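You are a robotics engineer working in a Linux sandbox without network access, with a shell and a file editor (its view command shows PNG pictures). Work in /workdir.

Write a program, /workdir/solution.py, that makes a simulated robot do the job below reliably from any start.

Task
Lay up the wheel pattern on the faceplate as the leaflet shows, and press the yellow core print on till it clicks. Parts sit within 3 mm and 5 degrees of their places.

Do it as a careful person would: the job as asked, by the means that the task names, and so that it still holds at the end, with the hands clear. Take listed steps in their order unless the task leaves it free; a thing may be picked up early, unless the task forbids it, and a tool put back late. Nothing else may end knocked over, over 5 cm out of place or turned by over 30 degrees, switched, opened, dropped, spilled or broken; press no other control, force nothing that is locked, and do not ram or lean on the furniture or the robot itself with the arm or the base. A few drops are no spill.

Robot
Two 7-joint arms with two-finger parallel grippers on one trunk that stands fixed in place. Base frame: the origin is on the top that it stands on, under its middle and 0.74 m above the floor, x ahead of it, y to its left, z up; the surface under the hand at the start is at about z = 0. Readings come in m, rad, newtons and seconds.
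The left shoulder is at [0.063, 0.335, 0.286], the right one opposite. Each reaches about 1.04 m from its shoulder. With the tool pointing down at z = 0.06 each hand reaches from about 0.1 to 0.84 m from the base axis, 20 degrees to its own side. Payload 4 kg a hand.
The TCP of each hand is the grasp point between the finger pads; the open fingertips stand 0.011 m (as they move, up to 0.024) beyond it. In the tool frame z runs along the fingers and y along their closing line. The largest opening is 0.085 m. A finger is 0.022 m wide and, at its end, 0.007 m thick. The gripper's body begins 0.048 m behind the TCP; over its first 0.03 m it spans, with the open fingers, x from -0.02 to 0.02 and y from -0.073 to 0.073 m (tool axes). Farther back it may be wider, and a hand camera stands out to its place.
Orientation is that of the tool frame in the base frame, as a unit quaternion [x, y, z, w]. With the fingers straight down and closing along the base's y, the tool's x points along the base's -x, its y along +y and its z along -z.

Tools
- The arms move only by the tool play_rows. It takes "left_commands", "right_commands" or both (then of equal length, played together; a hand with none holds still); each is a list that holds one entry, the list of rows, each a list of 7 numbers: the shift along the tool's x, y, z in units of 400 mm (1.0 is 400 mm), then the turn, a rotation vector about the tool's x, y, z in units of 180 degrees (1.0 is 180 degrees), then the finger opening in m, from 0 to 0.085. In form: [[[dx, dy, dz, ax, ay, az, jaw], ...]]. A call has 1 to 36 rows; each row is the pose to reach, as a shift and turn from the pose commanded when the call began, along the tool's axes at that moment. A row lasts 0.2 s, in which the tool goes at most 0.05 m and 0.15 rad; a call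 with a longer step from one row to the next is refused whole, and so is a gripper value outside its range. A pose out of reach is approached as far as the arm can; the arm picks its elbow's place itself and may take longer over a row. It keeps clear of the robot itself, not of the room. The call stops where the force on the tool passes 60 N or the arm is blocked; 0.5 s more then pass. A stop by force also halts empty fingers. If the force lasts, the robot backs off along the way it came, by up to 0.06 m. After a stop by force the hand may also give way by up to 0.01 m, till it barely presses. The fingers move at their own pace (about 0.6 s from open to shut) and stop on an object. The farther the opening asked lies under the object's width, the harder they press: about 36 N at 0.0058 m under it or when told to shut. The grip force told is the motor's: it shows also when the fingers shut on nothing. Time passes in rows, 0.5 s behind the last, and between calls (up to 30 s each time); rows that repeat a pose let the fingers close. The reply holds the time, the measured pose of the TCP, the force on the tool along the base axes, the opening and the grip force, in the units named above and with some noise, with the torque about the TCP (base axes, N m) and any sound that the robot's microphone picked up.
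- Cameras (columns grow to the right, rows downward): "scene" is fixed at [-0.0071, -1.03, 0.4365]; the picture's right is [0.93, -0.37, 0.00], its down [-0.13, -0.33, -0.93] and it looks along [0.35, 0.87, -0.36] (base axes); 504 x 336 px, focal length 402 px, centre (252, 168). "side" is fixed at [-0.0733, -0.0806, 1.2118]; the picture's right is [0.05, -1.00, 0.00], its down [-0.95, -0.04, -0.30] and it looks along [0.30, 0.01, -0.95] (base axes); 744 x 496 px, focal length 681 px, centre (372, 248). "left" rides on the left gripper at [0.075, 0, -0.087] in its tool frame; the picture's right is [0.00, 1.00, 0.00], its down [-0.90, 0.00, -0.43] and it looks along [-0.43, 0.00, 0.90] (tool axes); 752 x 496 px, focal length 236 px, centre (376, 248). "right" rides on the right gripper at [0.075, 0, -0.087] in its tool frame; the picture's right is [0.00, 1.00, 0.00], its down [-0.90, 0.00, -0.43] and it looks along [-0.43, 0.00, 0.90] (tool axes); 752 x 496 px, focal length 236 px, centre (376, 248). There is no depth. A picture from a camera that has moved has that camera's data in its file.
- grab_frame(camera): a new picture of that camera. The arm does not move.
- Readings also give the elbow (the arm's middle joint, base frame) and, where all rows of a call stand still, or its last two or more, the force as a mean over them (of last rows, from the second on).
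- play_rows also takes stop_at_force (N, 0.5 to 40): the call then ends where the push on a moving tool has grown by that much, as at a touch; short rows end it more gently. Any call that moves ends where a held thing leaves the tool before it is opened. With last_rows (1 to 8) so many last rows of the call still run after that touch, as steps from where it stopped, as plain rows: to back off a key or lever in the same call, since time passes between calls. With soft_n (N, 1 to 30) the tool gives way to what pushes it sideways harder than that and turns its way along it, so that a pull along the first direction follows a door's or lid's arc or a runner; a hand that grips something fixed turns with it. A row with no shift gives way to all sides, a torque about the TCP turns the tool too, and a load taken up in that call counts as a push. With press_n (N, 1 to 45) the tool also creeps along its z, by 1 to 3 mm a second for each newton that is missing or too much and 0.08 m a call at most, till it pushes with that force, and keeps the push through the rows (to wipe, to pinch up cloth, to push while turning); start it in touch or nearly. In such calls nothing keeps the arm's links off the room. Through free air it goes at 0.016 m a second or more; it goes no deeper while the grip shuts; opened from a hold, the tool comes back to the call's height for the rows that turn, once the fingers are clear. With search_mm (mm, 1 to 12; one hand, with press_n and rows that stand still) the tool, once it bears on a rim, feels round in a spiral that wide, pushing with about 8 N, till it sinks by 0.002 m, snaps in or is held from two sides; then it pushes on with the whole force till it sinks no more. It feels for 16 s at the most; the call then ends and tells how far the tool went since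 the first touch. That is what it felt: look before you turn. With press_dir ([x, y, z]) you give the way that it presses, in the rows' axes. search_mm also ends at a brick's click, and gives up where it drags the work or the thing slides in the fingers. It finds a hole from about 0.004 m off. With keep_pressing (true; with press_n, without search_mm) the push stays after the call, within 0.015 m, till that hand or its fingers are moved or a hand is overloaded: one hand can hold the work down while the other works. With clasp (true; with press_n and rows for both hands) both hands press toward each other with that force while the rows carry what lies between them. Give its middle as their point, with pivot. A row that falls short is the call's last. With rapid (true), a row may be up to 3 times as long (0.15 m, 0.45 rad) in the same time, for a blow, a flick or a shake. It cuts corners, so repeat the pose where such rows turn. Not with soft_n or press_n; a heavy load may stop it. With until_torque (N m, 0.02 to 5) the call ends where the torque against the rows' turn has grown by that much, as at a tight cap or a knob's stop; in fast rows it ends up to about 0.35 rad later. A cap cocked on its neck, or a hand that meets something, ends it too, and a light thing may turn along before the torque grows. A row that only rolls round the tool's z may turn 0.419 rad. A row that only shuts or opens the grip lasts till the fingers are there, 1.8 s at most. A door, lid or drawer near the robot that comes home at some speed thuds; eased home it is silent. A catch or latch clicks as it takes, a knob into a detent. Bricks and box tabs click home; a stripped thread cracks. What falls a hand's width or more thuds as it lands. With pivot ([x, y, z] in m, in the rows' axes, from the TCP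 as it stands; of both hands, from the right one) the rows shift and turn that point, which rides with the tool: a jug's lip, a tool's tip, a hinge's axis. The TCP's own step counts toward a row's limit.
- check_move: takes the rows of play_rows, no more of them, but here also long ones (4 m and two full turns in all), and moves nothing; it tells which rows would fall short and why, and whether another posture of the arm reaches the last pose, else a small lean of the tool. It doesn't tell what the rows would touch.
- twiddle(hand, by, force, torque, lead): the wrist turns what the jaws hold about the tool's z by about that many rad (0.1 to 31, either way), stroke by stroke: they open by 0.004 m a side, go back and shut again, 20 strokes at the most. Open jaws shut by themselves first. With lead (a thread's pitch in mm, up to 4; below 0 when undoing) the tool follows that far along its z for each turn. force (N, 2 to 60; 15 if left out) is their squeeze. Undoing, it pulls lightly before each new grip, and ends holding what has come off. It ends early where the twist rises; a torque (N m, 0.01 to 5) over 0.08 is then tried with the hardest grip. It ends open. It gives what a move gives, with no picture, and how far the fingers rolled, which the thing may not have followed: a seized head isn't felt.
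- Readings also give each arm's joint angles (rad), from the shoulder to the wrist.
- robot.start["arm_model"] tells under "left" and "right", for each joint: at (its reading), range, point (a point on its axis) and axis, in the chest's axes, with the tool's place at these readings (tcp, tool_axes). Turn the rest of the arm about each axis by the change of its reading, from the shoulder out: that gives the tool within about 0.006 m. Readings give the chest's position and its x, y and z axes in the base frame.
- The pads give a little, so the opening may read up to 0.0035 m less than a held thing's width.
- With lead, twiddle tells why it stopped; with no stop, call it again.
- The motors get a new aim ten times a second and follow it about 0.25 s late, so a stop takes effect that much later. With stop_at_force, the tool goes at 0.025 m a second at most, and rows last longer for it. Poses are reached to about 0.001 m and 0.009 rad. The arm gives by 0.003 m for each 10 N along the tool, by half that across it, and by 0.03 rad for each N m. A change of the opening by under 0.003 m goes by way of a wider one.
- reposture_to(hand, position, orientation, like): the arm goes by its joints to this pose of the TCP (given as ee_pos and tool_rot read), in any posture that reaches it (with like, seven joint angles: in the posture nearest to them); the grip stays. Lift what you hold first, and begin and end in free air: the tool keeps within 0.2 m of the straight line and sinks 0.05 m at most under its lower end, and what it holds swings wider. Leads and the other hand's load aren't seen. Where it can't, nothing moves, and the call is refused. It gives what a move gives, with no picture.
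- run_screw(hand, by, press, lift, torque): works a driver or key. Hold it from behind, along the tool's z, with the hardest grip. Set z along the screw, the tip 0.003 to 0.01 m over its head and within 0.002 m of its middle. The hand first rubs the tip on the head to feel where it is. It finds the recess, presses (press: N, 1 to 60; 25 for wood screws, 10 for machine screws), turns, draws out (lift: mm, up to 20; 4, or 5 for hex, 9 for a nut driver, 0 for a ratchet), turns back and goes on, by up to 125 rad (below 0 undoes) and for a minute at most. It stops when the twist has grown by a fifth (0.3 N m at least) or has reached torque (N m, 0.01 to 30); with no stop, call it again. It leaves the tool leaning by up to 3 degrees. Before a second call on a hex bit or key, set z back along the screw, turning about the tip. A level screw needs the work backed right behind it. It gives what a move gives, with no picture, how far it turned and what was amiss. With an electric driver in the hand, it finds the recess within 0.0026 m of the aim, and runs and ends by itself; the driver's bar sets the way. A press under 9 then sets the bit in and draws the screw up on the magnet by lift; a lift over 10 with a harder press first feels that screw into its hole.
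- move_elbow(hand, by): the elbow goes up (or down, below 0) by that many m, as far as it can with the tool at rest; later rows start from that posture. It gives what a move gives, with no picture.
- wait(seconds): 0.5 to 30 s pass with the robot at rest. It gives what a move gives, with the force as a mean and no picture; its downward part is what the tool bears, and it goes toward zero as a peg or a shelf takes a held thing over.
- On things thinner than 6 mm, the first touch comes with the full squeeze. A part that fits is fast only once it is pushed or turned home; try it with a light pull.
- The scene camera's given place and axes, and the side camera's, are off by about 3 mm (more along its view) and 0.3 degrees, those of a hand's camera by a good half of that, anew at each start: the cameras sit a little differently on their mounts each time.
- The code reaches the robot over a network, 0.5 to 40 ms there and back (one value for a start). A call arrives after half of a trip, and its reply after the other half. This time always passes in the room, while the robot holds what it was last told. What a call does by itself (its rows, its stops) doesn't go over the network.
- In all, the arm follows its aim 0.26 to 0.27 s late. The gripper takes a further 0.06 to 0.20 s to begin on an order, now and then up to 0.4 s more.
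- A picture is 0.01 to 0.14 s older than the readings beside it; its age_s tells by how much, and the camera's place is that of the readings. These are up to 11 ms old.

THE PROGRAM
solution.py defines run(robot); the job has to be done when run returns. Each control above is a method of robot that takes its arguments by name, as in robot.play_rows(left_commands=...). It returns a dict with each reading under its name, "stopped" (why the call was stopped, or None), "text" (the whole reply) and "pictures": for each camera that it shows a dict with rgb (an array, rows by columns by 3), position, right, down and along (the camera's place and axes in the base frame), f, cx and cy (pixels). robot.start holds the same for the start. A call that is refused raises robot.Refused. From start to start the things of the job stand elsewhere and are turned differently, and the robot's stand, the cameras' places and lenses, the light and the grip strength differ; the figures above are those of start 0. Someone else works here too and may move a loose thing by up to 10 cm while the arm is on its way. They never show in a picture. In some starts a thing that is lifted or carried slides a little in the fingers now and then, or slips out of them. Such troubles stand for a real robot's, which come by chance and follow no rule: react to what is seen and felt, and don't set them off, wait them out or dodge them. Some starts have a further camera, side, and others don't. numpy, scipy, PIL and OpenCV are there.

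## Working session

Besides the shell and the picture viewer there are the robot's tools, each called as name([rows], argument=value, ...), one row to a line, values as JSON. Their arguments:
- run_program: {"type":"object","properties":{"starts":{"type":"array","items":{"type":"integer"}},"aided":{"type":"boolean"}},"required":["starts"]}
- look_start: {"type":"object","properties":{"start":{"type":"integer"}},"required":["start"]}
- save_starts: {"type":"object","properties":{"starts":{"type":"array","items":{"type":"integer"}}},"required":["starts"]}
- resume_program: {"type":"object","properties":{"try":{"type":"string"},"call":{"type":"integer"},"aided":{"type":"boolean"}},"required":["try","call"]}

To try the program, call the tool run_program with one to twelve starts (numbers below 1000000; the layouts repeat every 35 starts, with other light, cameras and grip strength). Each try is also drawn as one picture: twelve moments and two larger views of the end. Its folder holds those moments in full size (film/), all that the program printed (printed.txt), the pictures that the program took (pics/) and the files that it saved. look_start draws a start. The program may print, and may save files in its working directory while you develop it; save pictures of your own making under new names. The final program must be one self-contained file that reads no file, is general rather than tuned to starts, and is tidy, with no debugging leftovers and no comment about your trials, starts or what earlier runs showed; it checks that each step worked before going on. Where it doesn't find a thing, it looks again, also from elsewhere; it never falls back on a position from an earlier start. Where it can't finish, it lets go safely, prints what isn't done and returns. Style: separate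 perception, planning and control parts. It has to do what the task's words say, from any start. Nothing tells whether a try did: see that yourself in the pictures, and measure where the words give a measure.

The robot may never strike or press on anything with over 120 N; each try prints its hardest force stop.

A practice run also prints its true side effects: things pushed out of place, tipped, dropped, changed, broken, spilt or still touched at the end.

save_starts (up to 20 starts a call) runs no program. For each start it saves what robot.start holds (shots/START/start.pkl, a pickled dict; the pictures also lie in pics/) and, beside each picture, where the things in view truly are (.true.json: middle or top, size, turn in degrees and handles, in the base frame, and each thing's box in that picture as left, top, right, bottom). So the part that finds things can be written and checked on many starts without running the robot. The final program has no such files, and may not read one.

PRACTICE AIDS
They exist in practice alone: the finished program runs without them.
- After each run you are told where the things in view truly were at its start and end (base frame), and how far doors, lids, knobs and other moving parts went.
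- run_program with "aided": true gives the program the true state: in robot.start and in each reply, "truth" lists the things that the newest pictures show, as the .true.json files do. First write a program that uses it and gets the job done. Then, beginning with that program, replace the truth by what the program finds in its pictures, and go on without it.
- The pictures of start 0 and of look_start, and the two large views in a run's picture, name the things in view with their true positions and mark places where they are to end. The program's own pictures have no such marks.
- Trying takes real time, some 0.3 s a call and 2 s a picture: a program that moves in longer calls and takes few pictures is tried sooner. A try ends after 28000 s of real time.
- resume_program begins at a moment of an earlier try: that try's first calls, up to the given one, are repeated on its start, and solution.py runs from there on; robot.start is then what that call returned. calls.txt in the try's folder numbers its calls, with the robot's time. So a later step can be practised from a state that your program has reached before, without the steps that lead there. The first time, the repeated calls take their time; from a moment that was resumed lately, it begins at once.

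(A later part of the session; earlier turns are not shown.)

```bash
                blockers = blockers_near(scene, Part(kind, pose))
                part, support = fit_part(view, Part(kind, pose), blockers=blockers)
                if confirmed(view, part, support, blockers):
                    found.append((support, part))
    parts = []
    for _, part in sorted(found, key=lambda entry: -entry[0]):
        if not any(overlap(part, other) for other in parts):
            parts.append(part)
    return parts


def overlap(part, other):
    """Whether two parts would take up the same room."""
    if norm(part.middle - other.middle) > part.kind.shape.reach + other.kind.shape.reach:
        return False
    return any(np.mean(b.distance(place(a.pose, at_height(a.kind.shape.face, a.kind.shape.height / 2))) < 0.002) > 0.15
               for a, b in ((part, other), (other, part)))


def update_loose_parts(view, scene):
    """Bring the list of loose parts up to date with what this view shows."""
    for part in list(scene.loose):
        share, seen = colour_share(view, part, blockers_near(scene, part))
        if seen > 0.5 and share < 0.4 and scene.leaflet_distance(np.linspace(part.middle, view.position, 30)).min() > 0:
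            scene.loose.remove(part)
    for part in find_flat_parts(view, scene):
        rivals = [other for other in scene.loose if overlap(part, other)]
        if any(other.doubt < 0.8 * part.doubt and norm(other.middle - part.middle) < 0.012 for other in rivals):
            continue
        scene.loose = [other for other in scene.loose if other not in rivals] + [part]


E
cat > dev/t_percept.py <<'E'
import sys,time;sys.path.insert(0,'dev')
exec(open('dev/src/1_base.py').read()+open('dev/src/2_perception.py').read())
from truth import truth
from sheet import load
import util
NAME={'notched pine segment':PINE_SEGMENT,'mahogany segment':MAHOGANY_SEGMENT,'spoke cross':CROSS,'low hub':LOW_HUB,'tall hub':TALL_HUB,'core print':CORE_PRINT}
PAL=np.array([(60,90,200),(160,160,160),(240,210,120),(130,60,30),(255,0,0),(255,255,0),(0,200,0),(0,0,0)],np.uint8)
ims=[]
for i in range(25):
    s=load(i);t0=time.time()
    views=[View(s['pictures'][h],Eye(),0.085) for h in('left','right')]
    sc=Scene({'left':np.array([.06,.33,.286]),'right':np.array([.06,-.33,.286])})
    ok=find_fixtures(views,sc)
    T=truth(i);L=[t for t in T if t['name']=='leaflet'][0]
    if not ok: print(i,'no fixtures',sc.leaflet is not None);continue
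    print(i,'plate',sc.plate[:2,3].round(3),'leaf err',(place(sc.leaflet,[.0965,0,0])[:2]-L['centre'][:2]).round(3),round(np.degrees(yaw_of(sc.leaflet))-L['yaw']-90,1),'wall',round(sc.wall,3),[(p[:2,3].round(2).tolist(),round(a,2),round(b,2)) for p,a,b in sc.planks],round(time.time()-t0,1),end=' ')
    for v in views: update_loose_parts(v,sc)
    out=[]
    for p in sc.loose:
        t=min((t for t in T if t['name'] in NAME),key=lambda t:norm(np.array(t['centre'])-p.middle))
        e=norm(np.array(t['centre'])-p.middle)
        if NAME[t['name']] is not p.kind or e>0.005: out.append((p.kind.name,t['name'],round(e*1000,1)))
    print(len(sc.loose),out,round(time.time()-t0,1))
    if i in(0,5,13,16):
        for v in views[:1]:
            im=v.rgb.astype(np.uint8).copy()
            for p in sc.loose:
                for u in v.project(part_edges(v,p)[0]): cv2.circle(im,tuple(np.int32(np.clip(u,-9,999)+.5)),0,(0,255,0),-1)
            im[cv2.Canny(v.gripper*255,1,1)>0]=(255,0,255)
            ims+=[im,PAL[open_bench(v,sc)]]
util.save(util.tile(ims,2),'tmp/a.png')
E
python3 dev/t_percept.py
```

```text
0 plate [ 0.348 -0.1  ] leaf err [0.001 0.002] -1.0 wall 0.776 [([0.72, -0.67], np.float64(0.06), np.float64(0.18))] 3.6 11 [('low hub', 'tall hub', np.float64(8.1))] 21.1
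1 plate [ 0.352 -0.2  ] leaf err [0.001 0.002] -1.0 wall 0.78 [([0.74, -0.77], np.float64(0.07), np.float64(0.18))] 3.2 10 [] 19.3
2 plate [0.352 0.   ] leaf err [ 0.001 -0.001] -1.0 wall 0.776 [([0.73, -0.54], np.float64(0.16), np.float64(0.07))] 3.2 11 [('mahogany segment', 'mahogany segment', np.float64(6.9))] 22.8
3 plate [0.252 0.048] leaf err [-0.003 -0.002] 0.5 wall 0.68 [([0.63, -0.49], np.float64(0.06), np.float64(0.16))] 4.1 7 [] 19.5
4 plate [0.348 0.2  ] leaf err [0.003 0.   ] 0.0 wall 0.78 [] 4.3 9 [] 20.1
5 plate [0.352 0.004] leaf err [0.001 0.001] 0.5 wall 0.776 [([0.73, -0.55], np.float64(0.16), np.float64(0.07))] 4.2 11 [('low hub', 'tall hub', np.float64(9.3)), ('mahogany segment', 'mahogany segment', np.float64(5.3)), ('mahogany segment', 'mahogany segment', np.float64(5.8)), ('mahogany segment', 'mahogany segment', np.float64(9.3))] 21.9
6 plate [0.252 0.3  ] leaf err [ 0.003 -0.002] 0.0 wall 0.68 [] 3.9 9 [('low hub', 'tall hub', np.float64(7.5))] 18.9
7 plate [0.352 0.1  ] leaf err [ 0.224 -0.225] 3.5 wall 0.776 [([0.74, -0.47], np.float64(0.07), np.float64(0.18))] 4.0 11 [('tall hub', 'notched pine segment', np.float64(312.3)), ('tall hub', 'notched pine segment', np.float64(338.0)), ('low hub', 'notched pine segment', np.float64(342.2))] 28.4
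8 plate [0.348 0.048] leaf err [-0.001 -0.002] 0.0 wall 0.772 [([0.73, -0.49], np.float64(0.07), np.float64(0.16))] 3.9 12 [('low hub', 'tall hub', np.float64(14.1))] 23.5
9 plate [0.352 0.   ] leaf err [0.001 0.002] -1.0 wall 0.78 [([0.74, -0.56], np.float64(0.07), np.float64(0.17))] 3.6 9 [('low hub', 'tall hub', np.float64(7.7))] 20.5
10 plate [ 0.352 -0.2  ] leaf err [0.003 0.   ] 0.0 wall 0.78 [([0.74, -0.76], np.float64(0.07), np.float64(0.18))] 3.4 13 [('spoke cross', 'spoke cross', np.float64(6.3)), ('low hub', 'tall hub', np.float64(6.1)), ('core print', 'notched pine segment', np.float64(46.9)), ('core print', 'notched pine segment', np.float64(23.1))] 25.5
11 plate [0.348 0.   ] leaf err [-0.002 -0.001] 0.5 wall 0.776 [([0.73, -0.51], np.float64(0.12), np.float64(0.07))] 3.8 11 [('pine segment', 'notched pine segment', np.float64(5.4))] 20.3
12 plate [0.3   0.148] leaf err [ 0.003 -0.002] -0.5 wall 0.732 [([0.68, -0.36], np.float64(0.07), np.float64(0.12))] 4.2 10 [] 19.9
13 plate [0.348 0.196] leaf err [ 0.001 -0.001] 0.0 wall 0.772 [] 4.3 10 [('tall hub', 'tall hub', np.float64(5.1)), ('low hub', 'low hub', np.float64(5.6))] 18.4
14 plate [ 0.352 -0.3  ] leaf err [ 0.234 -0.307] 0.0 wall 0.776 [([0.73, -0.84], np.float64(0.15), np.float64(0.07))] 4.4 14 [('low hub', 'tall hub', np.float64(23.6)), ('low hub', 'notched pine segment', np.float64(231.3)), ('tall hub', 'notched pine segment', np.float64(212.2)), ('core print', 'notched pine segment', np.float64(23.9)), ('core print', 'notched pine segment', np.float64(50.3))] 25.5
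15 plate [0.352 0.096] leaf err [ 0.241 -0.366] 1.5 wall 0.78 [] 4.4 14 [('low hub', 'tall hub', np.float64(7.0)), ('low hub', 'notched pine segment', np.float64(249.7)), ('low hub', 'core print', np.float64(228.1))] 29.7
16 plate [0.352 0.096] leaf err [0.002 0.001] -1.0 wall 0.776 [([0.74, -0.47], np.float64(0.07), np.float64(0.18))] 3.6 13 [('mahogany segment', 'mahogany segment', np.float64(5.8)), ('low hub', 'tall hub', np.float64(10.6)), ('pine segment', 'notched pine segment', np.float64(5.0)), ('low hub', 'mahogany segment', np.float64(220.4))] 28.5
17 plate [0.348 0.   ] leaf err [-0.001 -0.001] 0.0 wall 0.776 [([0.73, -0.47], np.float64(0.06), np.float64(0.09))] 6.1 9 [] 23.0
18 plate [0.348 0.196] leaf err [ 0.003 -0.002] -0.5 wall 0.78 [] 5.3 10 [] 19.9
19 plate [0.352 0.   ] leaf err [-0.001  0.   ] 0.0 wall 0.78 [([0.73, -0.56], np.float64(0.07), np.float64(0.09))] 5.1 10 [('low hub', 'tall hub', np.float64(10.9)), ('core print', 'notched pine segment', np.float64(48.7))] 22.0
20 plate [0.348 0.104] leaf err [0.001 0.003] 0.0 wall 0.78 [] 5.5 10 [('low hub', 'tall hub', np.float64(7.6))] 23.4
21 plate [0.352 0.048] leaf err [ 0.002 -0.004] 0.0 wall 0.78 [([0.74, -0.51], np.float64(0.07), np.float64(0.18))] 5.0 11 [('core print', 'notched pine segment', np.float64(22.5)), ('low hub', 'tall hub', np.float64(7.5))] 22.1
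22 plate [0.348 0.048] leaf err [0.001 0.001] -1.0 wall 0.776 [([0.74, -0.5], np.float64(0.07), np.float64(0.16))] 3.2 9 [] 15.3
23 plate [0.348 0.   ] leaf err [-0.002 -0.   ] -0.5 wall 0.776 [([0.73, -0.54], np.float64(0.14), np.float64(0.07))] 4.4 11 [('core print', 'notched pine segment', np.float64(50.4))] 20.2
24 plate [ 0.348 -0.2  ] leaf err [-0.002  0.002] 0.5 wall 0.78 [([0.72, -0.77], np.float64(0.18), np.float64(0.06))] 3.4 9 [('low hub', 'tall hub', np.float64(10.1))] 17.0
```

View /workdir/tmp/a.png

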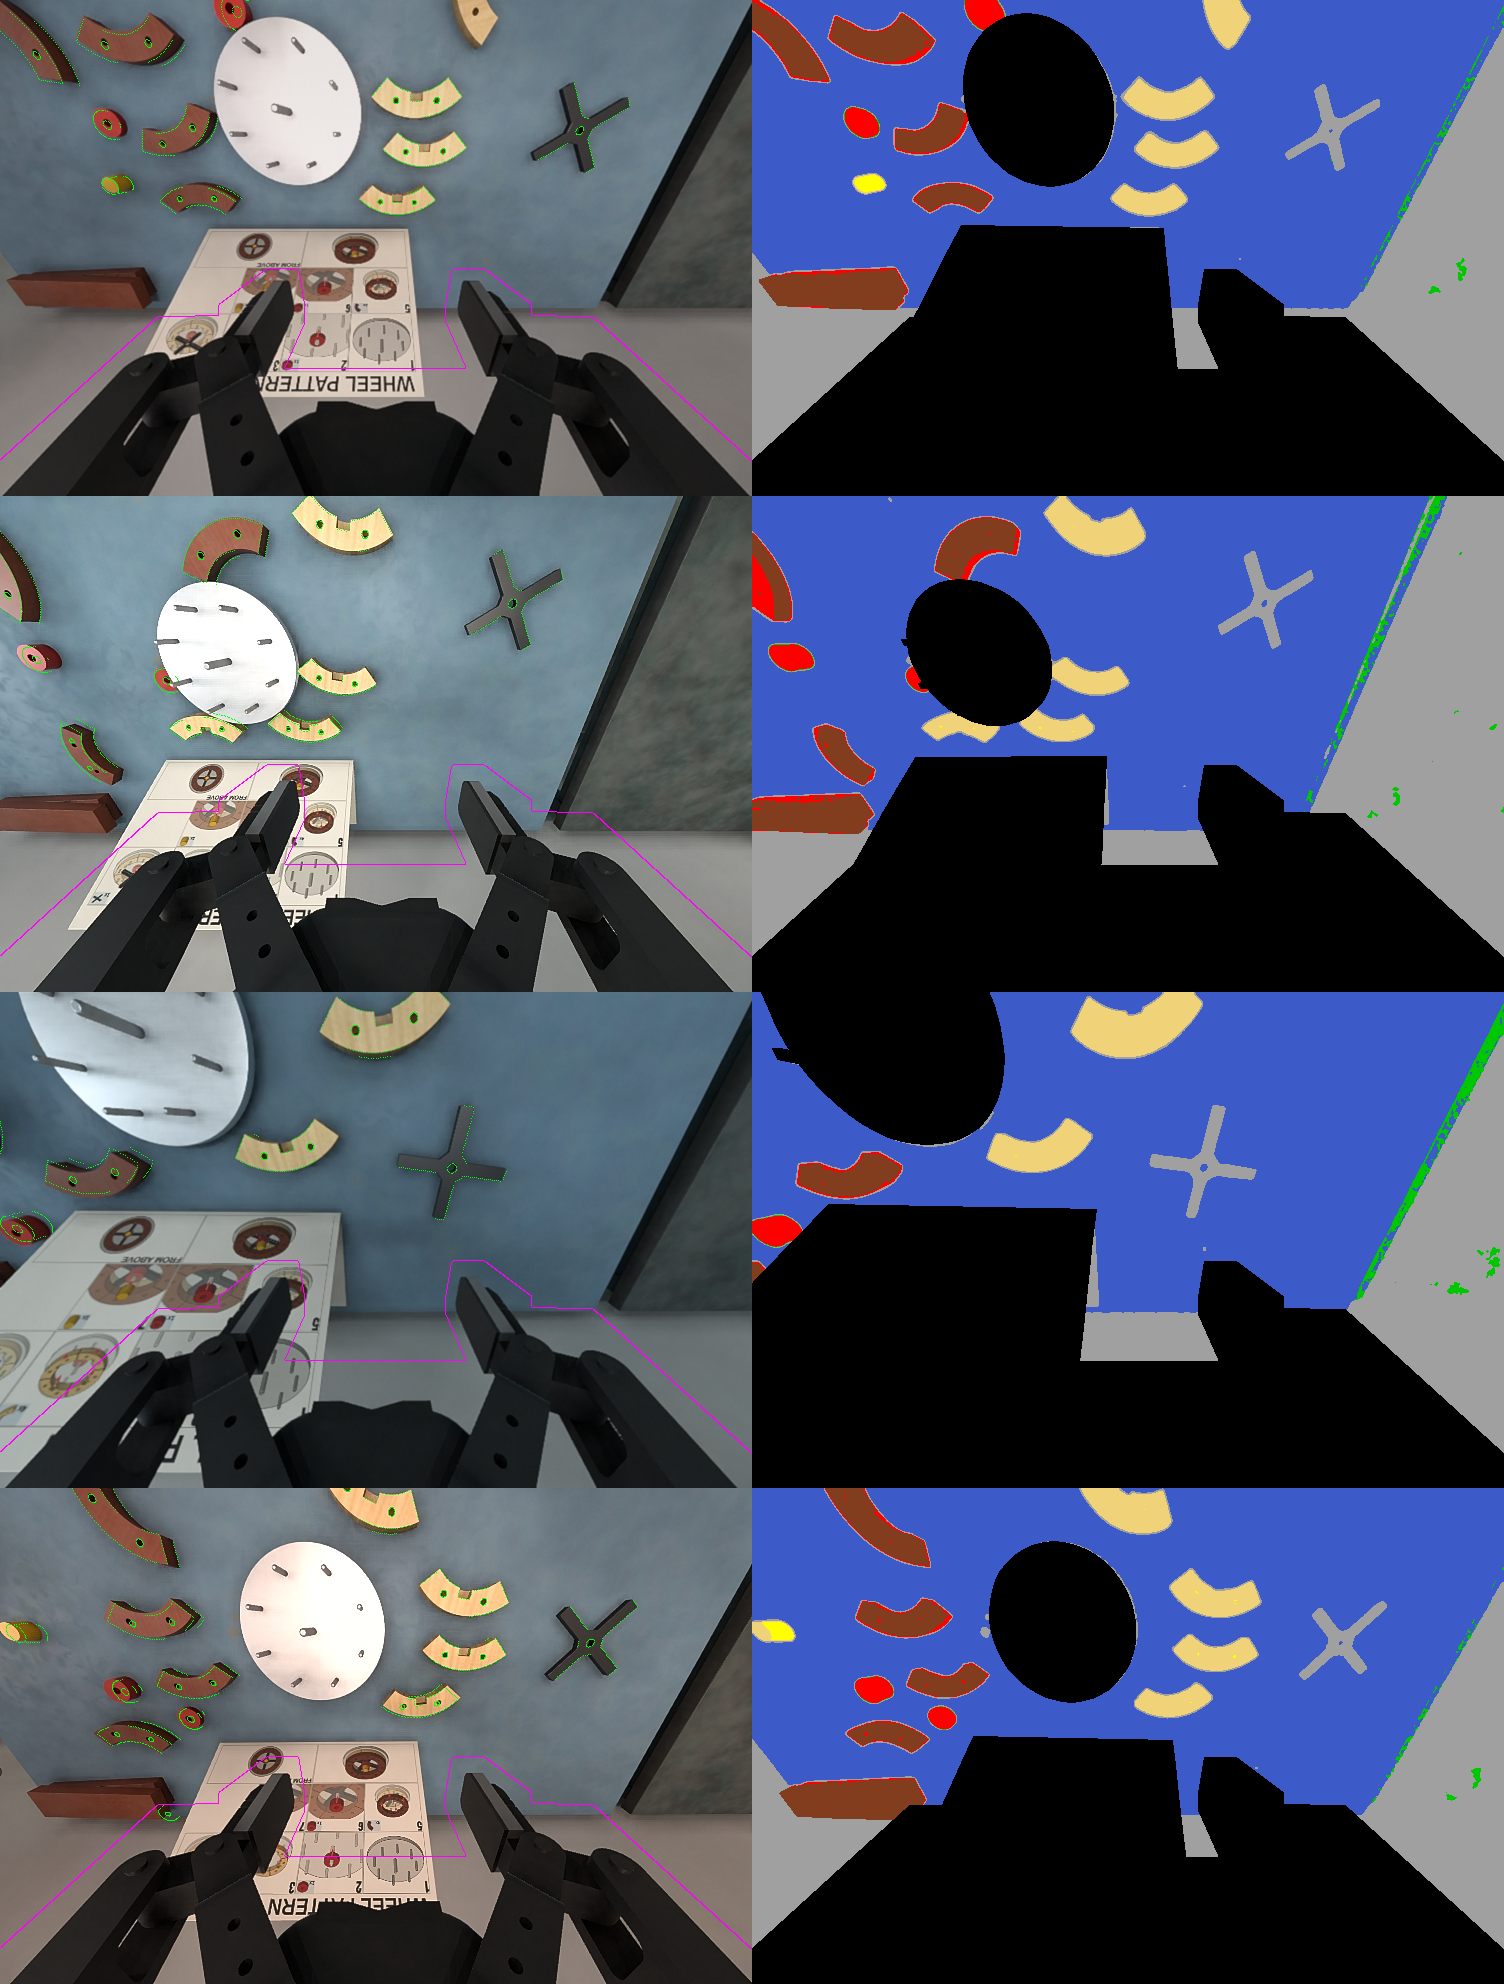

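```bash
cd /workdir; ls; ls dev dev/src; cat dev/src/1_base.py
```

```text
dev
pics
runs
shots
solution.py
start0
tmp
dev:
explore_head.py
m1.py
m2.py
m3.py
m4.py
m5.py
sheet.py
src
t_percept.py
truth.py
util.py

dev/src:
1_base.py
2_perception.py
"""Lay up the wheel pattern on the faceplate and press the core print on.

The order is the leaflet's: low hub, four notched pine segments, spoke cross in their notches,
four mahogany segments with their joints over the spokes, tall hub, core print.

The file has five parts: dimensions, perception, planning, control and the job itself.
Lengths are in metres and angles in radians. A pose is a 4 x 4 matrix in the base frame.
"""
import itertools
from dataclasses import dataclass, field

import cv2
import numpy as np
from scipy.ndimage import gaussian_filter1d, map_coordinates
from scipy.spatial.transform import Rotation

# ======================================================================================
# Frames and dimensions
# ======================================================================================

PI = np.pi
UP = np.array([0.0, 0.0, 1.0])


def turn(vector):
    """Rotation matrix of a rotation vector."""
    return cv2.Rodrigues(np.asarray(vector, float))[0]


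def turn_vector(rotation):
    return Rotation.from_matrix(rotation).as_rotvec()


def frame(position=(0, 0, 0), rotation=np.eye(3)):
    pose = np.eye(4)
    pose[:3, :3], pose[:3, 3] = rotation, position
    return pose


def level_frame(x, y, z, yaw=0.0):
    return frame((x, y, z), turn((0, 0, yaw)))


def inverse(pose):
    return frame(-pose[:3, :3].T @ pose[:3, 3], pose[:3, :3].T)


def place(pose, points):
    """Points given in the pose's own frame, in its parent frame."""
    return np.asarray(points) @ pose[:3, :3].T + pose[:3, 3]


def nudged(pose, step):
    """The pose shifted by step[:3] and turned about its origin by step[3:], in the parent's axes."""
    return frame(pose[:3, 3] + step[:3], turn(step[3:]) @ pose[:3, :3])


def difference(pose, reference):
    """The step that nudges the reference onto the pose."""
    return np.r_[pose[:3, 3] - reference[:3, 3], turn_vector(pose[:3, :3] @ reference[:3, :3].T)]


def raised(pose, height):
    return frame(pose[:3, 3] + height * UP, pose[:3, :3])


def wrap(angle):
    return (angle + PI) % (2 * PI) - PI


def yaw_of(pose):
    return np.arctan2(pose[1, 0], pose[0, 0])


def tilt_of(pose):
    return np.arccos(np.clip(pose[2, 2], -1, 1))


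def norm(vectors):
    return np.linalg.norm(vectors, axis=-1)


def arc(radius, angles, centre=(0.0, 0.0)):
    return np.stack([np.cos(angles), np.sin(angles)], -1) * radius + centre


def at_height(points, z):
    return np.concatenate([points, np.broadcast_to(z, points.shape[:-1])[..., None]], -1)


def circle(radius, centre=(0.0, 0.0), count=96):
    return arc(radius, np.linspace(0, 2 * PI, count, endpoint=False), centre)


def along_outline(outline, spacing, corner_gap=0.0):
    """Evenly spaced points on an anticlockwise outline, with their outward normals."""
    closed = np.vstack([outline, outline[:1]])
    run = np.r_[0, np.cumsum(norm(np.diff(closed, axis=0)))]
    count = max(int(run[-1] / spacing), 14)
    stations = (np.arange(count) + 0.5) * run[-1] / count

    def at(distance):
        return np.column_stack([np.interp(distance % run[-1], run, axis) for axis in closed.T])

    gap = max(corner_gap, 1e-4)
    points, behind, ahead = at(stations), at(stations - gap), at(stations + gap)
    tangents = (ahead - behind) / norm(ahead - behind)[:, None]
    smooth = norm(ahead - behind) > 1.97 * gap if corner_gap else np.full(count, True)
    return points[smooth], np.column_stack([tangents[:, 1], -tangents[:, 0]])[smooth]


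def prism_distance(sideways, upward):
    """Signed distance to a prism, from the signed distances to its wall and to its caps."""
    return np.hypot(np.maximum(sideways, 0), np.maximum(upward, 0)) + np.minimum(np.maximum(sideways, upward), 0)


class Shape:
    """An upright part. Its frame lies in its underside; a round part may narrow toward its top."""

    CELL, EXTENT = 0.0005, 0.13

    def __init__(self, outline, height, holes=(), top_outline=None, radii=None):
        self.outline, self.height, self.holes, self.radii = outline, height, holes, radii
        self.reach = norm(outline).max()
        self.middle = np.r_[(outline.min(0) + outline.max(0)) / 2, height / 2]
        size = int(2 * self.EXTENT / self.CELL) + 1
        filled = np.zeros((size, size), np.uint8)
        cv2.fillPoly(filled, [np.int32(16 * (outline[:, ::-1] + self.EXTENT) / self.CELL)], 1, shift=4)
        self._wall_distance = self.CELL * (cv2.distanceTransform(1 - filled, cv2.DIST_L2, 5)
                                           - cv2.distanceTransform(filled, cv2.DIST_L2, 5))
        top_outline = outline if top_outline is None else top_outline
        self.rims = self._rims(top_outline)
        self.corners = np.vstack([at_height(along_outline(outline, 0.007)[0], 0.0),
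                                  at_height(along_outline(top_outline, 0.007)[0], height)])
        inner, normals = along_outline(top_outline, 0.006, 0.004)
        inner = inner - 0.004 * normals
        self.face = np.array([p for p in inner if all(norm(p - c) > r + 0.003 for c, r in holes)])

    def _rims(self, top_outline):
        """Points on the edges of both faces: place, wall normal, face normal (+-1), is a hole's."""
        rims = []
        for outline, z, face in ((top_outline, self.height, 1.0), (self.outline, 0.0, -1.0)):
            points, normals = along_outline(outline, 0.002 if self.radii else 0.003, 0.0015)
            rims.append((at_height(points, z), at_height(normals, 0.0), face, False))
            for centre, radius in self.holes:
                normals = circle(1.0, count=20)
                rims.append((at_height(centre + radius * normals, z), at_height(-normals, 0.0), face, True))
        return [np.concatenate([np.broadcast_to(rim[k], rim[0].shape if k < 2 else len(rim[0])) for rim in rims])
                for k in range(4)]

    def wall_distance(self, points):
        """Signed distance to the outline, for points in the part's frame."""
        near = np.clip(points[..., :2], -self.EXTENT, self.EXTENT)
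        cells = np.rint((near + self.EXTENT) / self.CELL).astype(int)
        return self._wall_distance[cells[..., 0], cells[..., 1]] + norm(points[..., :2] - near)

    def distance(self, points):
        sideways = self.wall_distance(points)
        if self.radii:
            sideways = sideways + (self.radii[0] - self.radii[1]) * np.clip(points[..., 2] / self.height, 0, 1)
        return prism_distance(sideways, np.abs(points[..., 2] - self.height / 2) - self.height / 2)


PLATE_RADIUS, PLATE_TOP = 0.1175, 0.031
PIN_CIRCLE, PIN_RADIUS, PIN_TOP = 0.086, 0.004, PLATE_TOP + 0.044
POST_RADIUS, POST_TOP = 0.006, PLATE_TOP + 0.062            # the centre pin
PINS = [(p, PIN_RADIUS, PIN_TOP) for p in arc(PIN_CIRCLE, PI / 8 + PI / 4 * np.arange(8))]
PINS.append((np.zeros(2), POST_RADIUS, POST_TOP))
RING_INNER, RING_OUTER, COURSE = 0.068, 0.104, 0.024
RING_CENTRE = np.array([-PIN_CIRCLE, 0.0])                  # in a segment's frame
LEAFLET_WIDTH, LEAFLET_HEIGHT, LEAFLET_RUN, LEAFLET_DEPTH = 0.42, 0.265, 0.155, 0.2
PLANKS_HEIGHT = 0.055


def segment_shape(notched):
    """A quarter ring whose frame is at the middle of its centre line, x pointing outward."""
    outer_end, inner_end = PI / 4 - 0.0007 / RING_OUTER, PI / 4 - 0.0007 / RING_INNER
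    outer = arc(RING_OUTER, np.linspace(-outer_end, outer_end, 60), RING_CENTRE)
    inner = arc(RING_INNER, np.linspace(inner_end, -inner_end, 60), RING_CENTRE)
    top = None
    if notched:
        half = 0.0097
        mouth = np.sqrt(RING_INNER ** 2 - half ** 2)
        notch = np.array([(mouth, half), (0.0803, half), (0.0803, -half), (mouth, -half)]) + RING_CENTRE
        top = np.vstack([outer, inner[inner[:, 1] > half], notch, inner[inner[:, 1] < -half]])
    holes = [(centre, 0.0046) for centre in arc(PIN_CIRCLE, np.array([-PI / 8, PI / 8]), RING_CENTRE)]
    return Shape(np.vstack([outer, inner]), COURSE, holes, top)


def cross_shape():
    arm = np.array([(0.0198, -0.0085), (0.079, -0.0085), (0.079, 0.0085), (0.0198, 0.0085)])
    outline = np.vstack([arm @ turn((0, 0, k * PI / 2))[:2, :2].T for k in range(4)])
    return Shape(outline, 0.012, [(np.zeros(2), 0.0066)])


def round_shape(foot_radius, top_radius, height, bore=None):
    holes = [(np.zeros(2), bore)] if bore else []
    return Shape(circle(foot_radius), height, holes, circle(top_radius), (foot_radius, top_radius))


BENCH, GREY, PINE, MAHOGANY, RED, YELLOW, OTHER, UNSEEN = range(8)      # colour classes


@dataclass(eq=False)
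class Kind:
    name: str
    shape: Shape
    colour: int
    count: int
    level: float            # height of its underside over the faceplate, when laid
    symmetry: float         # the turn that leaves it the same; 0 for a round part
    seat_angles: tuple = (0.0,)


LOW_HUB = Kind("low hub", round_shape(0.022, 0.022, 0.012, 0.0065), RED, 1, 0.0, 0.0)
PINE_SEGMENT = Kind("pine segment", segment_shape(True), PINE, 4, 0.0, 2 * PI, (0, PI / 2, PI, -PI / 2))
CROSS = Kind("spoke cross", cross_shape(), GREY, 1, 0.012, PI / 2)
MAHOGANY_SEGMENT = Kind("mahogany segment", segment_shape(False), MAHOGANY, 4, COURSE, 2 * PI,
                        (PI / 4, 3 * PI / 4, -3 * PI / 4, -PI / 4))
TALL_HUB = Kind("tall hub", round_shape(0.022, 0.022, 0.024, 0.0065), RED, 1, COURSE, 0.0)
CORE_PRINT = Kind("core print", round_shape(0.0155, 0.014, 0.028), YELLOW, 1, 2 * COURSE, 0.0)
LEAFLET_ORDER = (LOW_HUB, PINE_SEGMENT, CROSS, MAHOGANY_SEGMENT, TALL_HUB, CORE_PRINT)
SEGMENTS = (PINE_SEGMENT, MAHOGANY_SEGMENT)


@dataclass(eq=False)
class Part:
    kind: Kind
    pose: np.ndarray
    doubt: float = 0.0      # how much of the bench one pixel covered when it was seen

    @property
    def middle(self):
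        return place(self.pose, self.kind.shape.middle)

    def distance(self, points):
        return self.kind.shape.distance(place(inverse(self.pose), points))


FULL_OPENING = 0.085
FINGERS_DOWN = np.diag([1.0, -1.0, -1.0])                   # the tool's x along the base's x
CAMERA_MOUNT = frame((0.075, 0.0, -0.0872), turn((0, -np.radians(25.5), 0)) @ turn((0, 0, PI / 2)))


def fingertip_reach(opening):
    """How far the fingertips stand beyond the TCP."""
    return np.interp(opening, (0, 0.02, 0.036, 0.05, 0.065, 0.085), (0.0242, 0.0242, 0.023, 0.0211, 0.0177, 0.011))


def tool_pose(position, yaw, lean=(0.0, 0.0)):
    """Fingers down, the camera's side toward yaw, then leaned about the tool's own x and y."""
    return frame(position, turn((0, 0, yaw)) @ FINGERS_DOWN @ turn((lean[0], lean[1], 0)))


def yaw_and_lean(pose):
    """The inverse of tool_pose."""
    rotation = pose[:3, :3] @ FINGERS_DOWN
    yaw = np.arctan2(rotation[1, 0] - rotation[0, 1], rotation[0, 0] + rotation[1, 1])
    return yaw, turn_vector(FINGERS_DOWN @ turn((0, 0, -yaw)) @ pose[:3, :3])[:2]


@dataclass
class Scene:
    """What is known about the bench."""
    shoulders: dict
    plate: np.ndarray = None
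    leaflet: np.ndarray = None                      # at the middle of its lower edge, x pointing behind it
    wall: float = None                              # x of the bench's far edge
    planks: list = field(default_factory=list)      # (pose, half length, half width)
    loose: list = field(default_factory=list)
    laid: list = field(default_factory=list)

    def plate_distance(self, points):
        local = place(inverse(self.plate), points)
        nearest = prism_distance(norm(local[..., :2]) - PLATE_RADIUS, points[..., 2] - PLATE_TOP)
        for centre, radius, top in PINS:
            nearest = np.minimum(nearest, prism_distance(norm(local[..., :2] - centre) - radius, points[..., 2] - top))
        return nearest

    def leaflet_distance(self, points):
        x, y, z = np.moveaxis(place(inverse(self.leaflet), points), -1, 0)
        before_card = (z * LEAFLET_RUN - x * LEAFLET_HEIGHT) / np.hypot(LEAFLET_RUN, LEAFLET_HEIGHT)
        profile = np.maximum.reduce([before_card, z - LEAFLET_HEIGHT, x - LEAFLET_DEPTH]) - 0.004
        return prism_distance(profile, np.abs(y) - LEAFLET_WIDTH / 2 - 0.004)

    def robot_distance(self, points):
        """Distance to the camera mast with its foot and to the arms' columns."""
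        x, y, z = np.moveaxis(points, -1, 0)
        nearest = np.minimum.reduce([
            prism_distance(np.hypot(x, y) - 0.05, z - 0.1),
            prism_distance(np.maximum(np.abs(x + 0.02) - 0.095, np.abs(y) - 0.028), z - 0.112),
            np.hypot(x + 0.27 * np.maximum(z - 0.1, 0), y) - 0.025])
        for shoulder in self.shoulders.values():
            radius = np.interp(z, (0.17, 0.24), (0.05, 0.072))
            nearest = np.minimum(nearest, prism_distance(norm(points[..., :2] - shoulder[:2]) - radius, z - 0.36))
        return nearest

    def distance(self, points, ignore=()):
        """Distance from each point to the nearest thing on or behind the bench."""
        nearest = np.minimum.reduce([self.wall - points[..., 0], self.robot_distance(points),
                                     self.leaflet_distance(points)])
        low = points[..., 2] < POST_TOP + 0.06
        points = points[low]
        if len(points):
            gaps = [self.plate_distance(points)]
            for pose, length, width in self.planks:
                x, y, z = place(inverse(pose), points).T
                gaps.append(prism_distance(np.maximum(np.abs(x) - length, np.abs(y) - width), z - PLANKS_HEIGHT))
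            first, last = points.min(0) - 0.12, points.max(0) + 0.12
            gaps += [part.distance(points) for part in self.loose + self.laid
                     if part not in ignore and np.all((first < part.middle) & (part.middle < last))]
            nearest[low] = np.minimum(nearest[low], np.min(gaps, 0))
        return nearest
```

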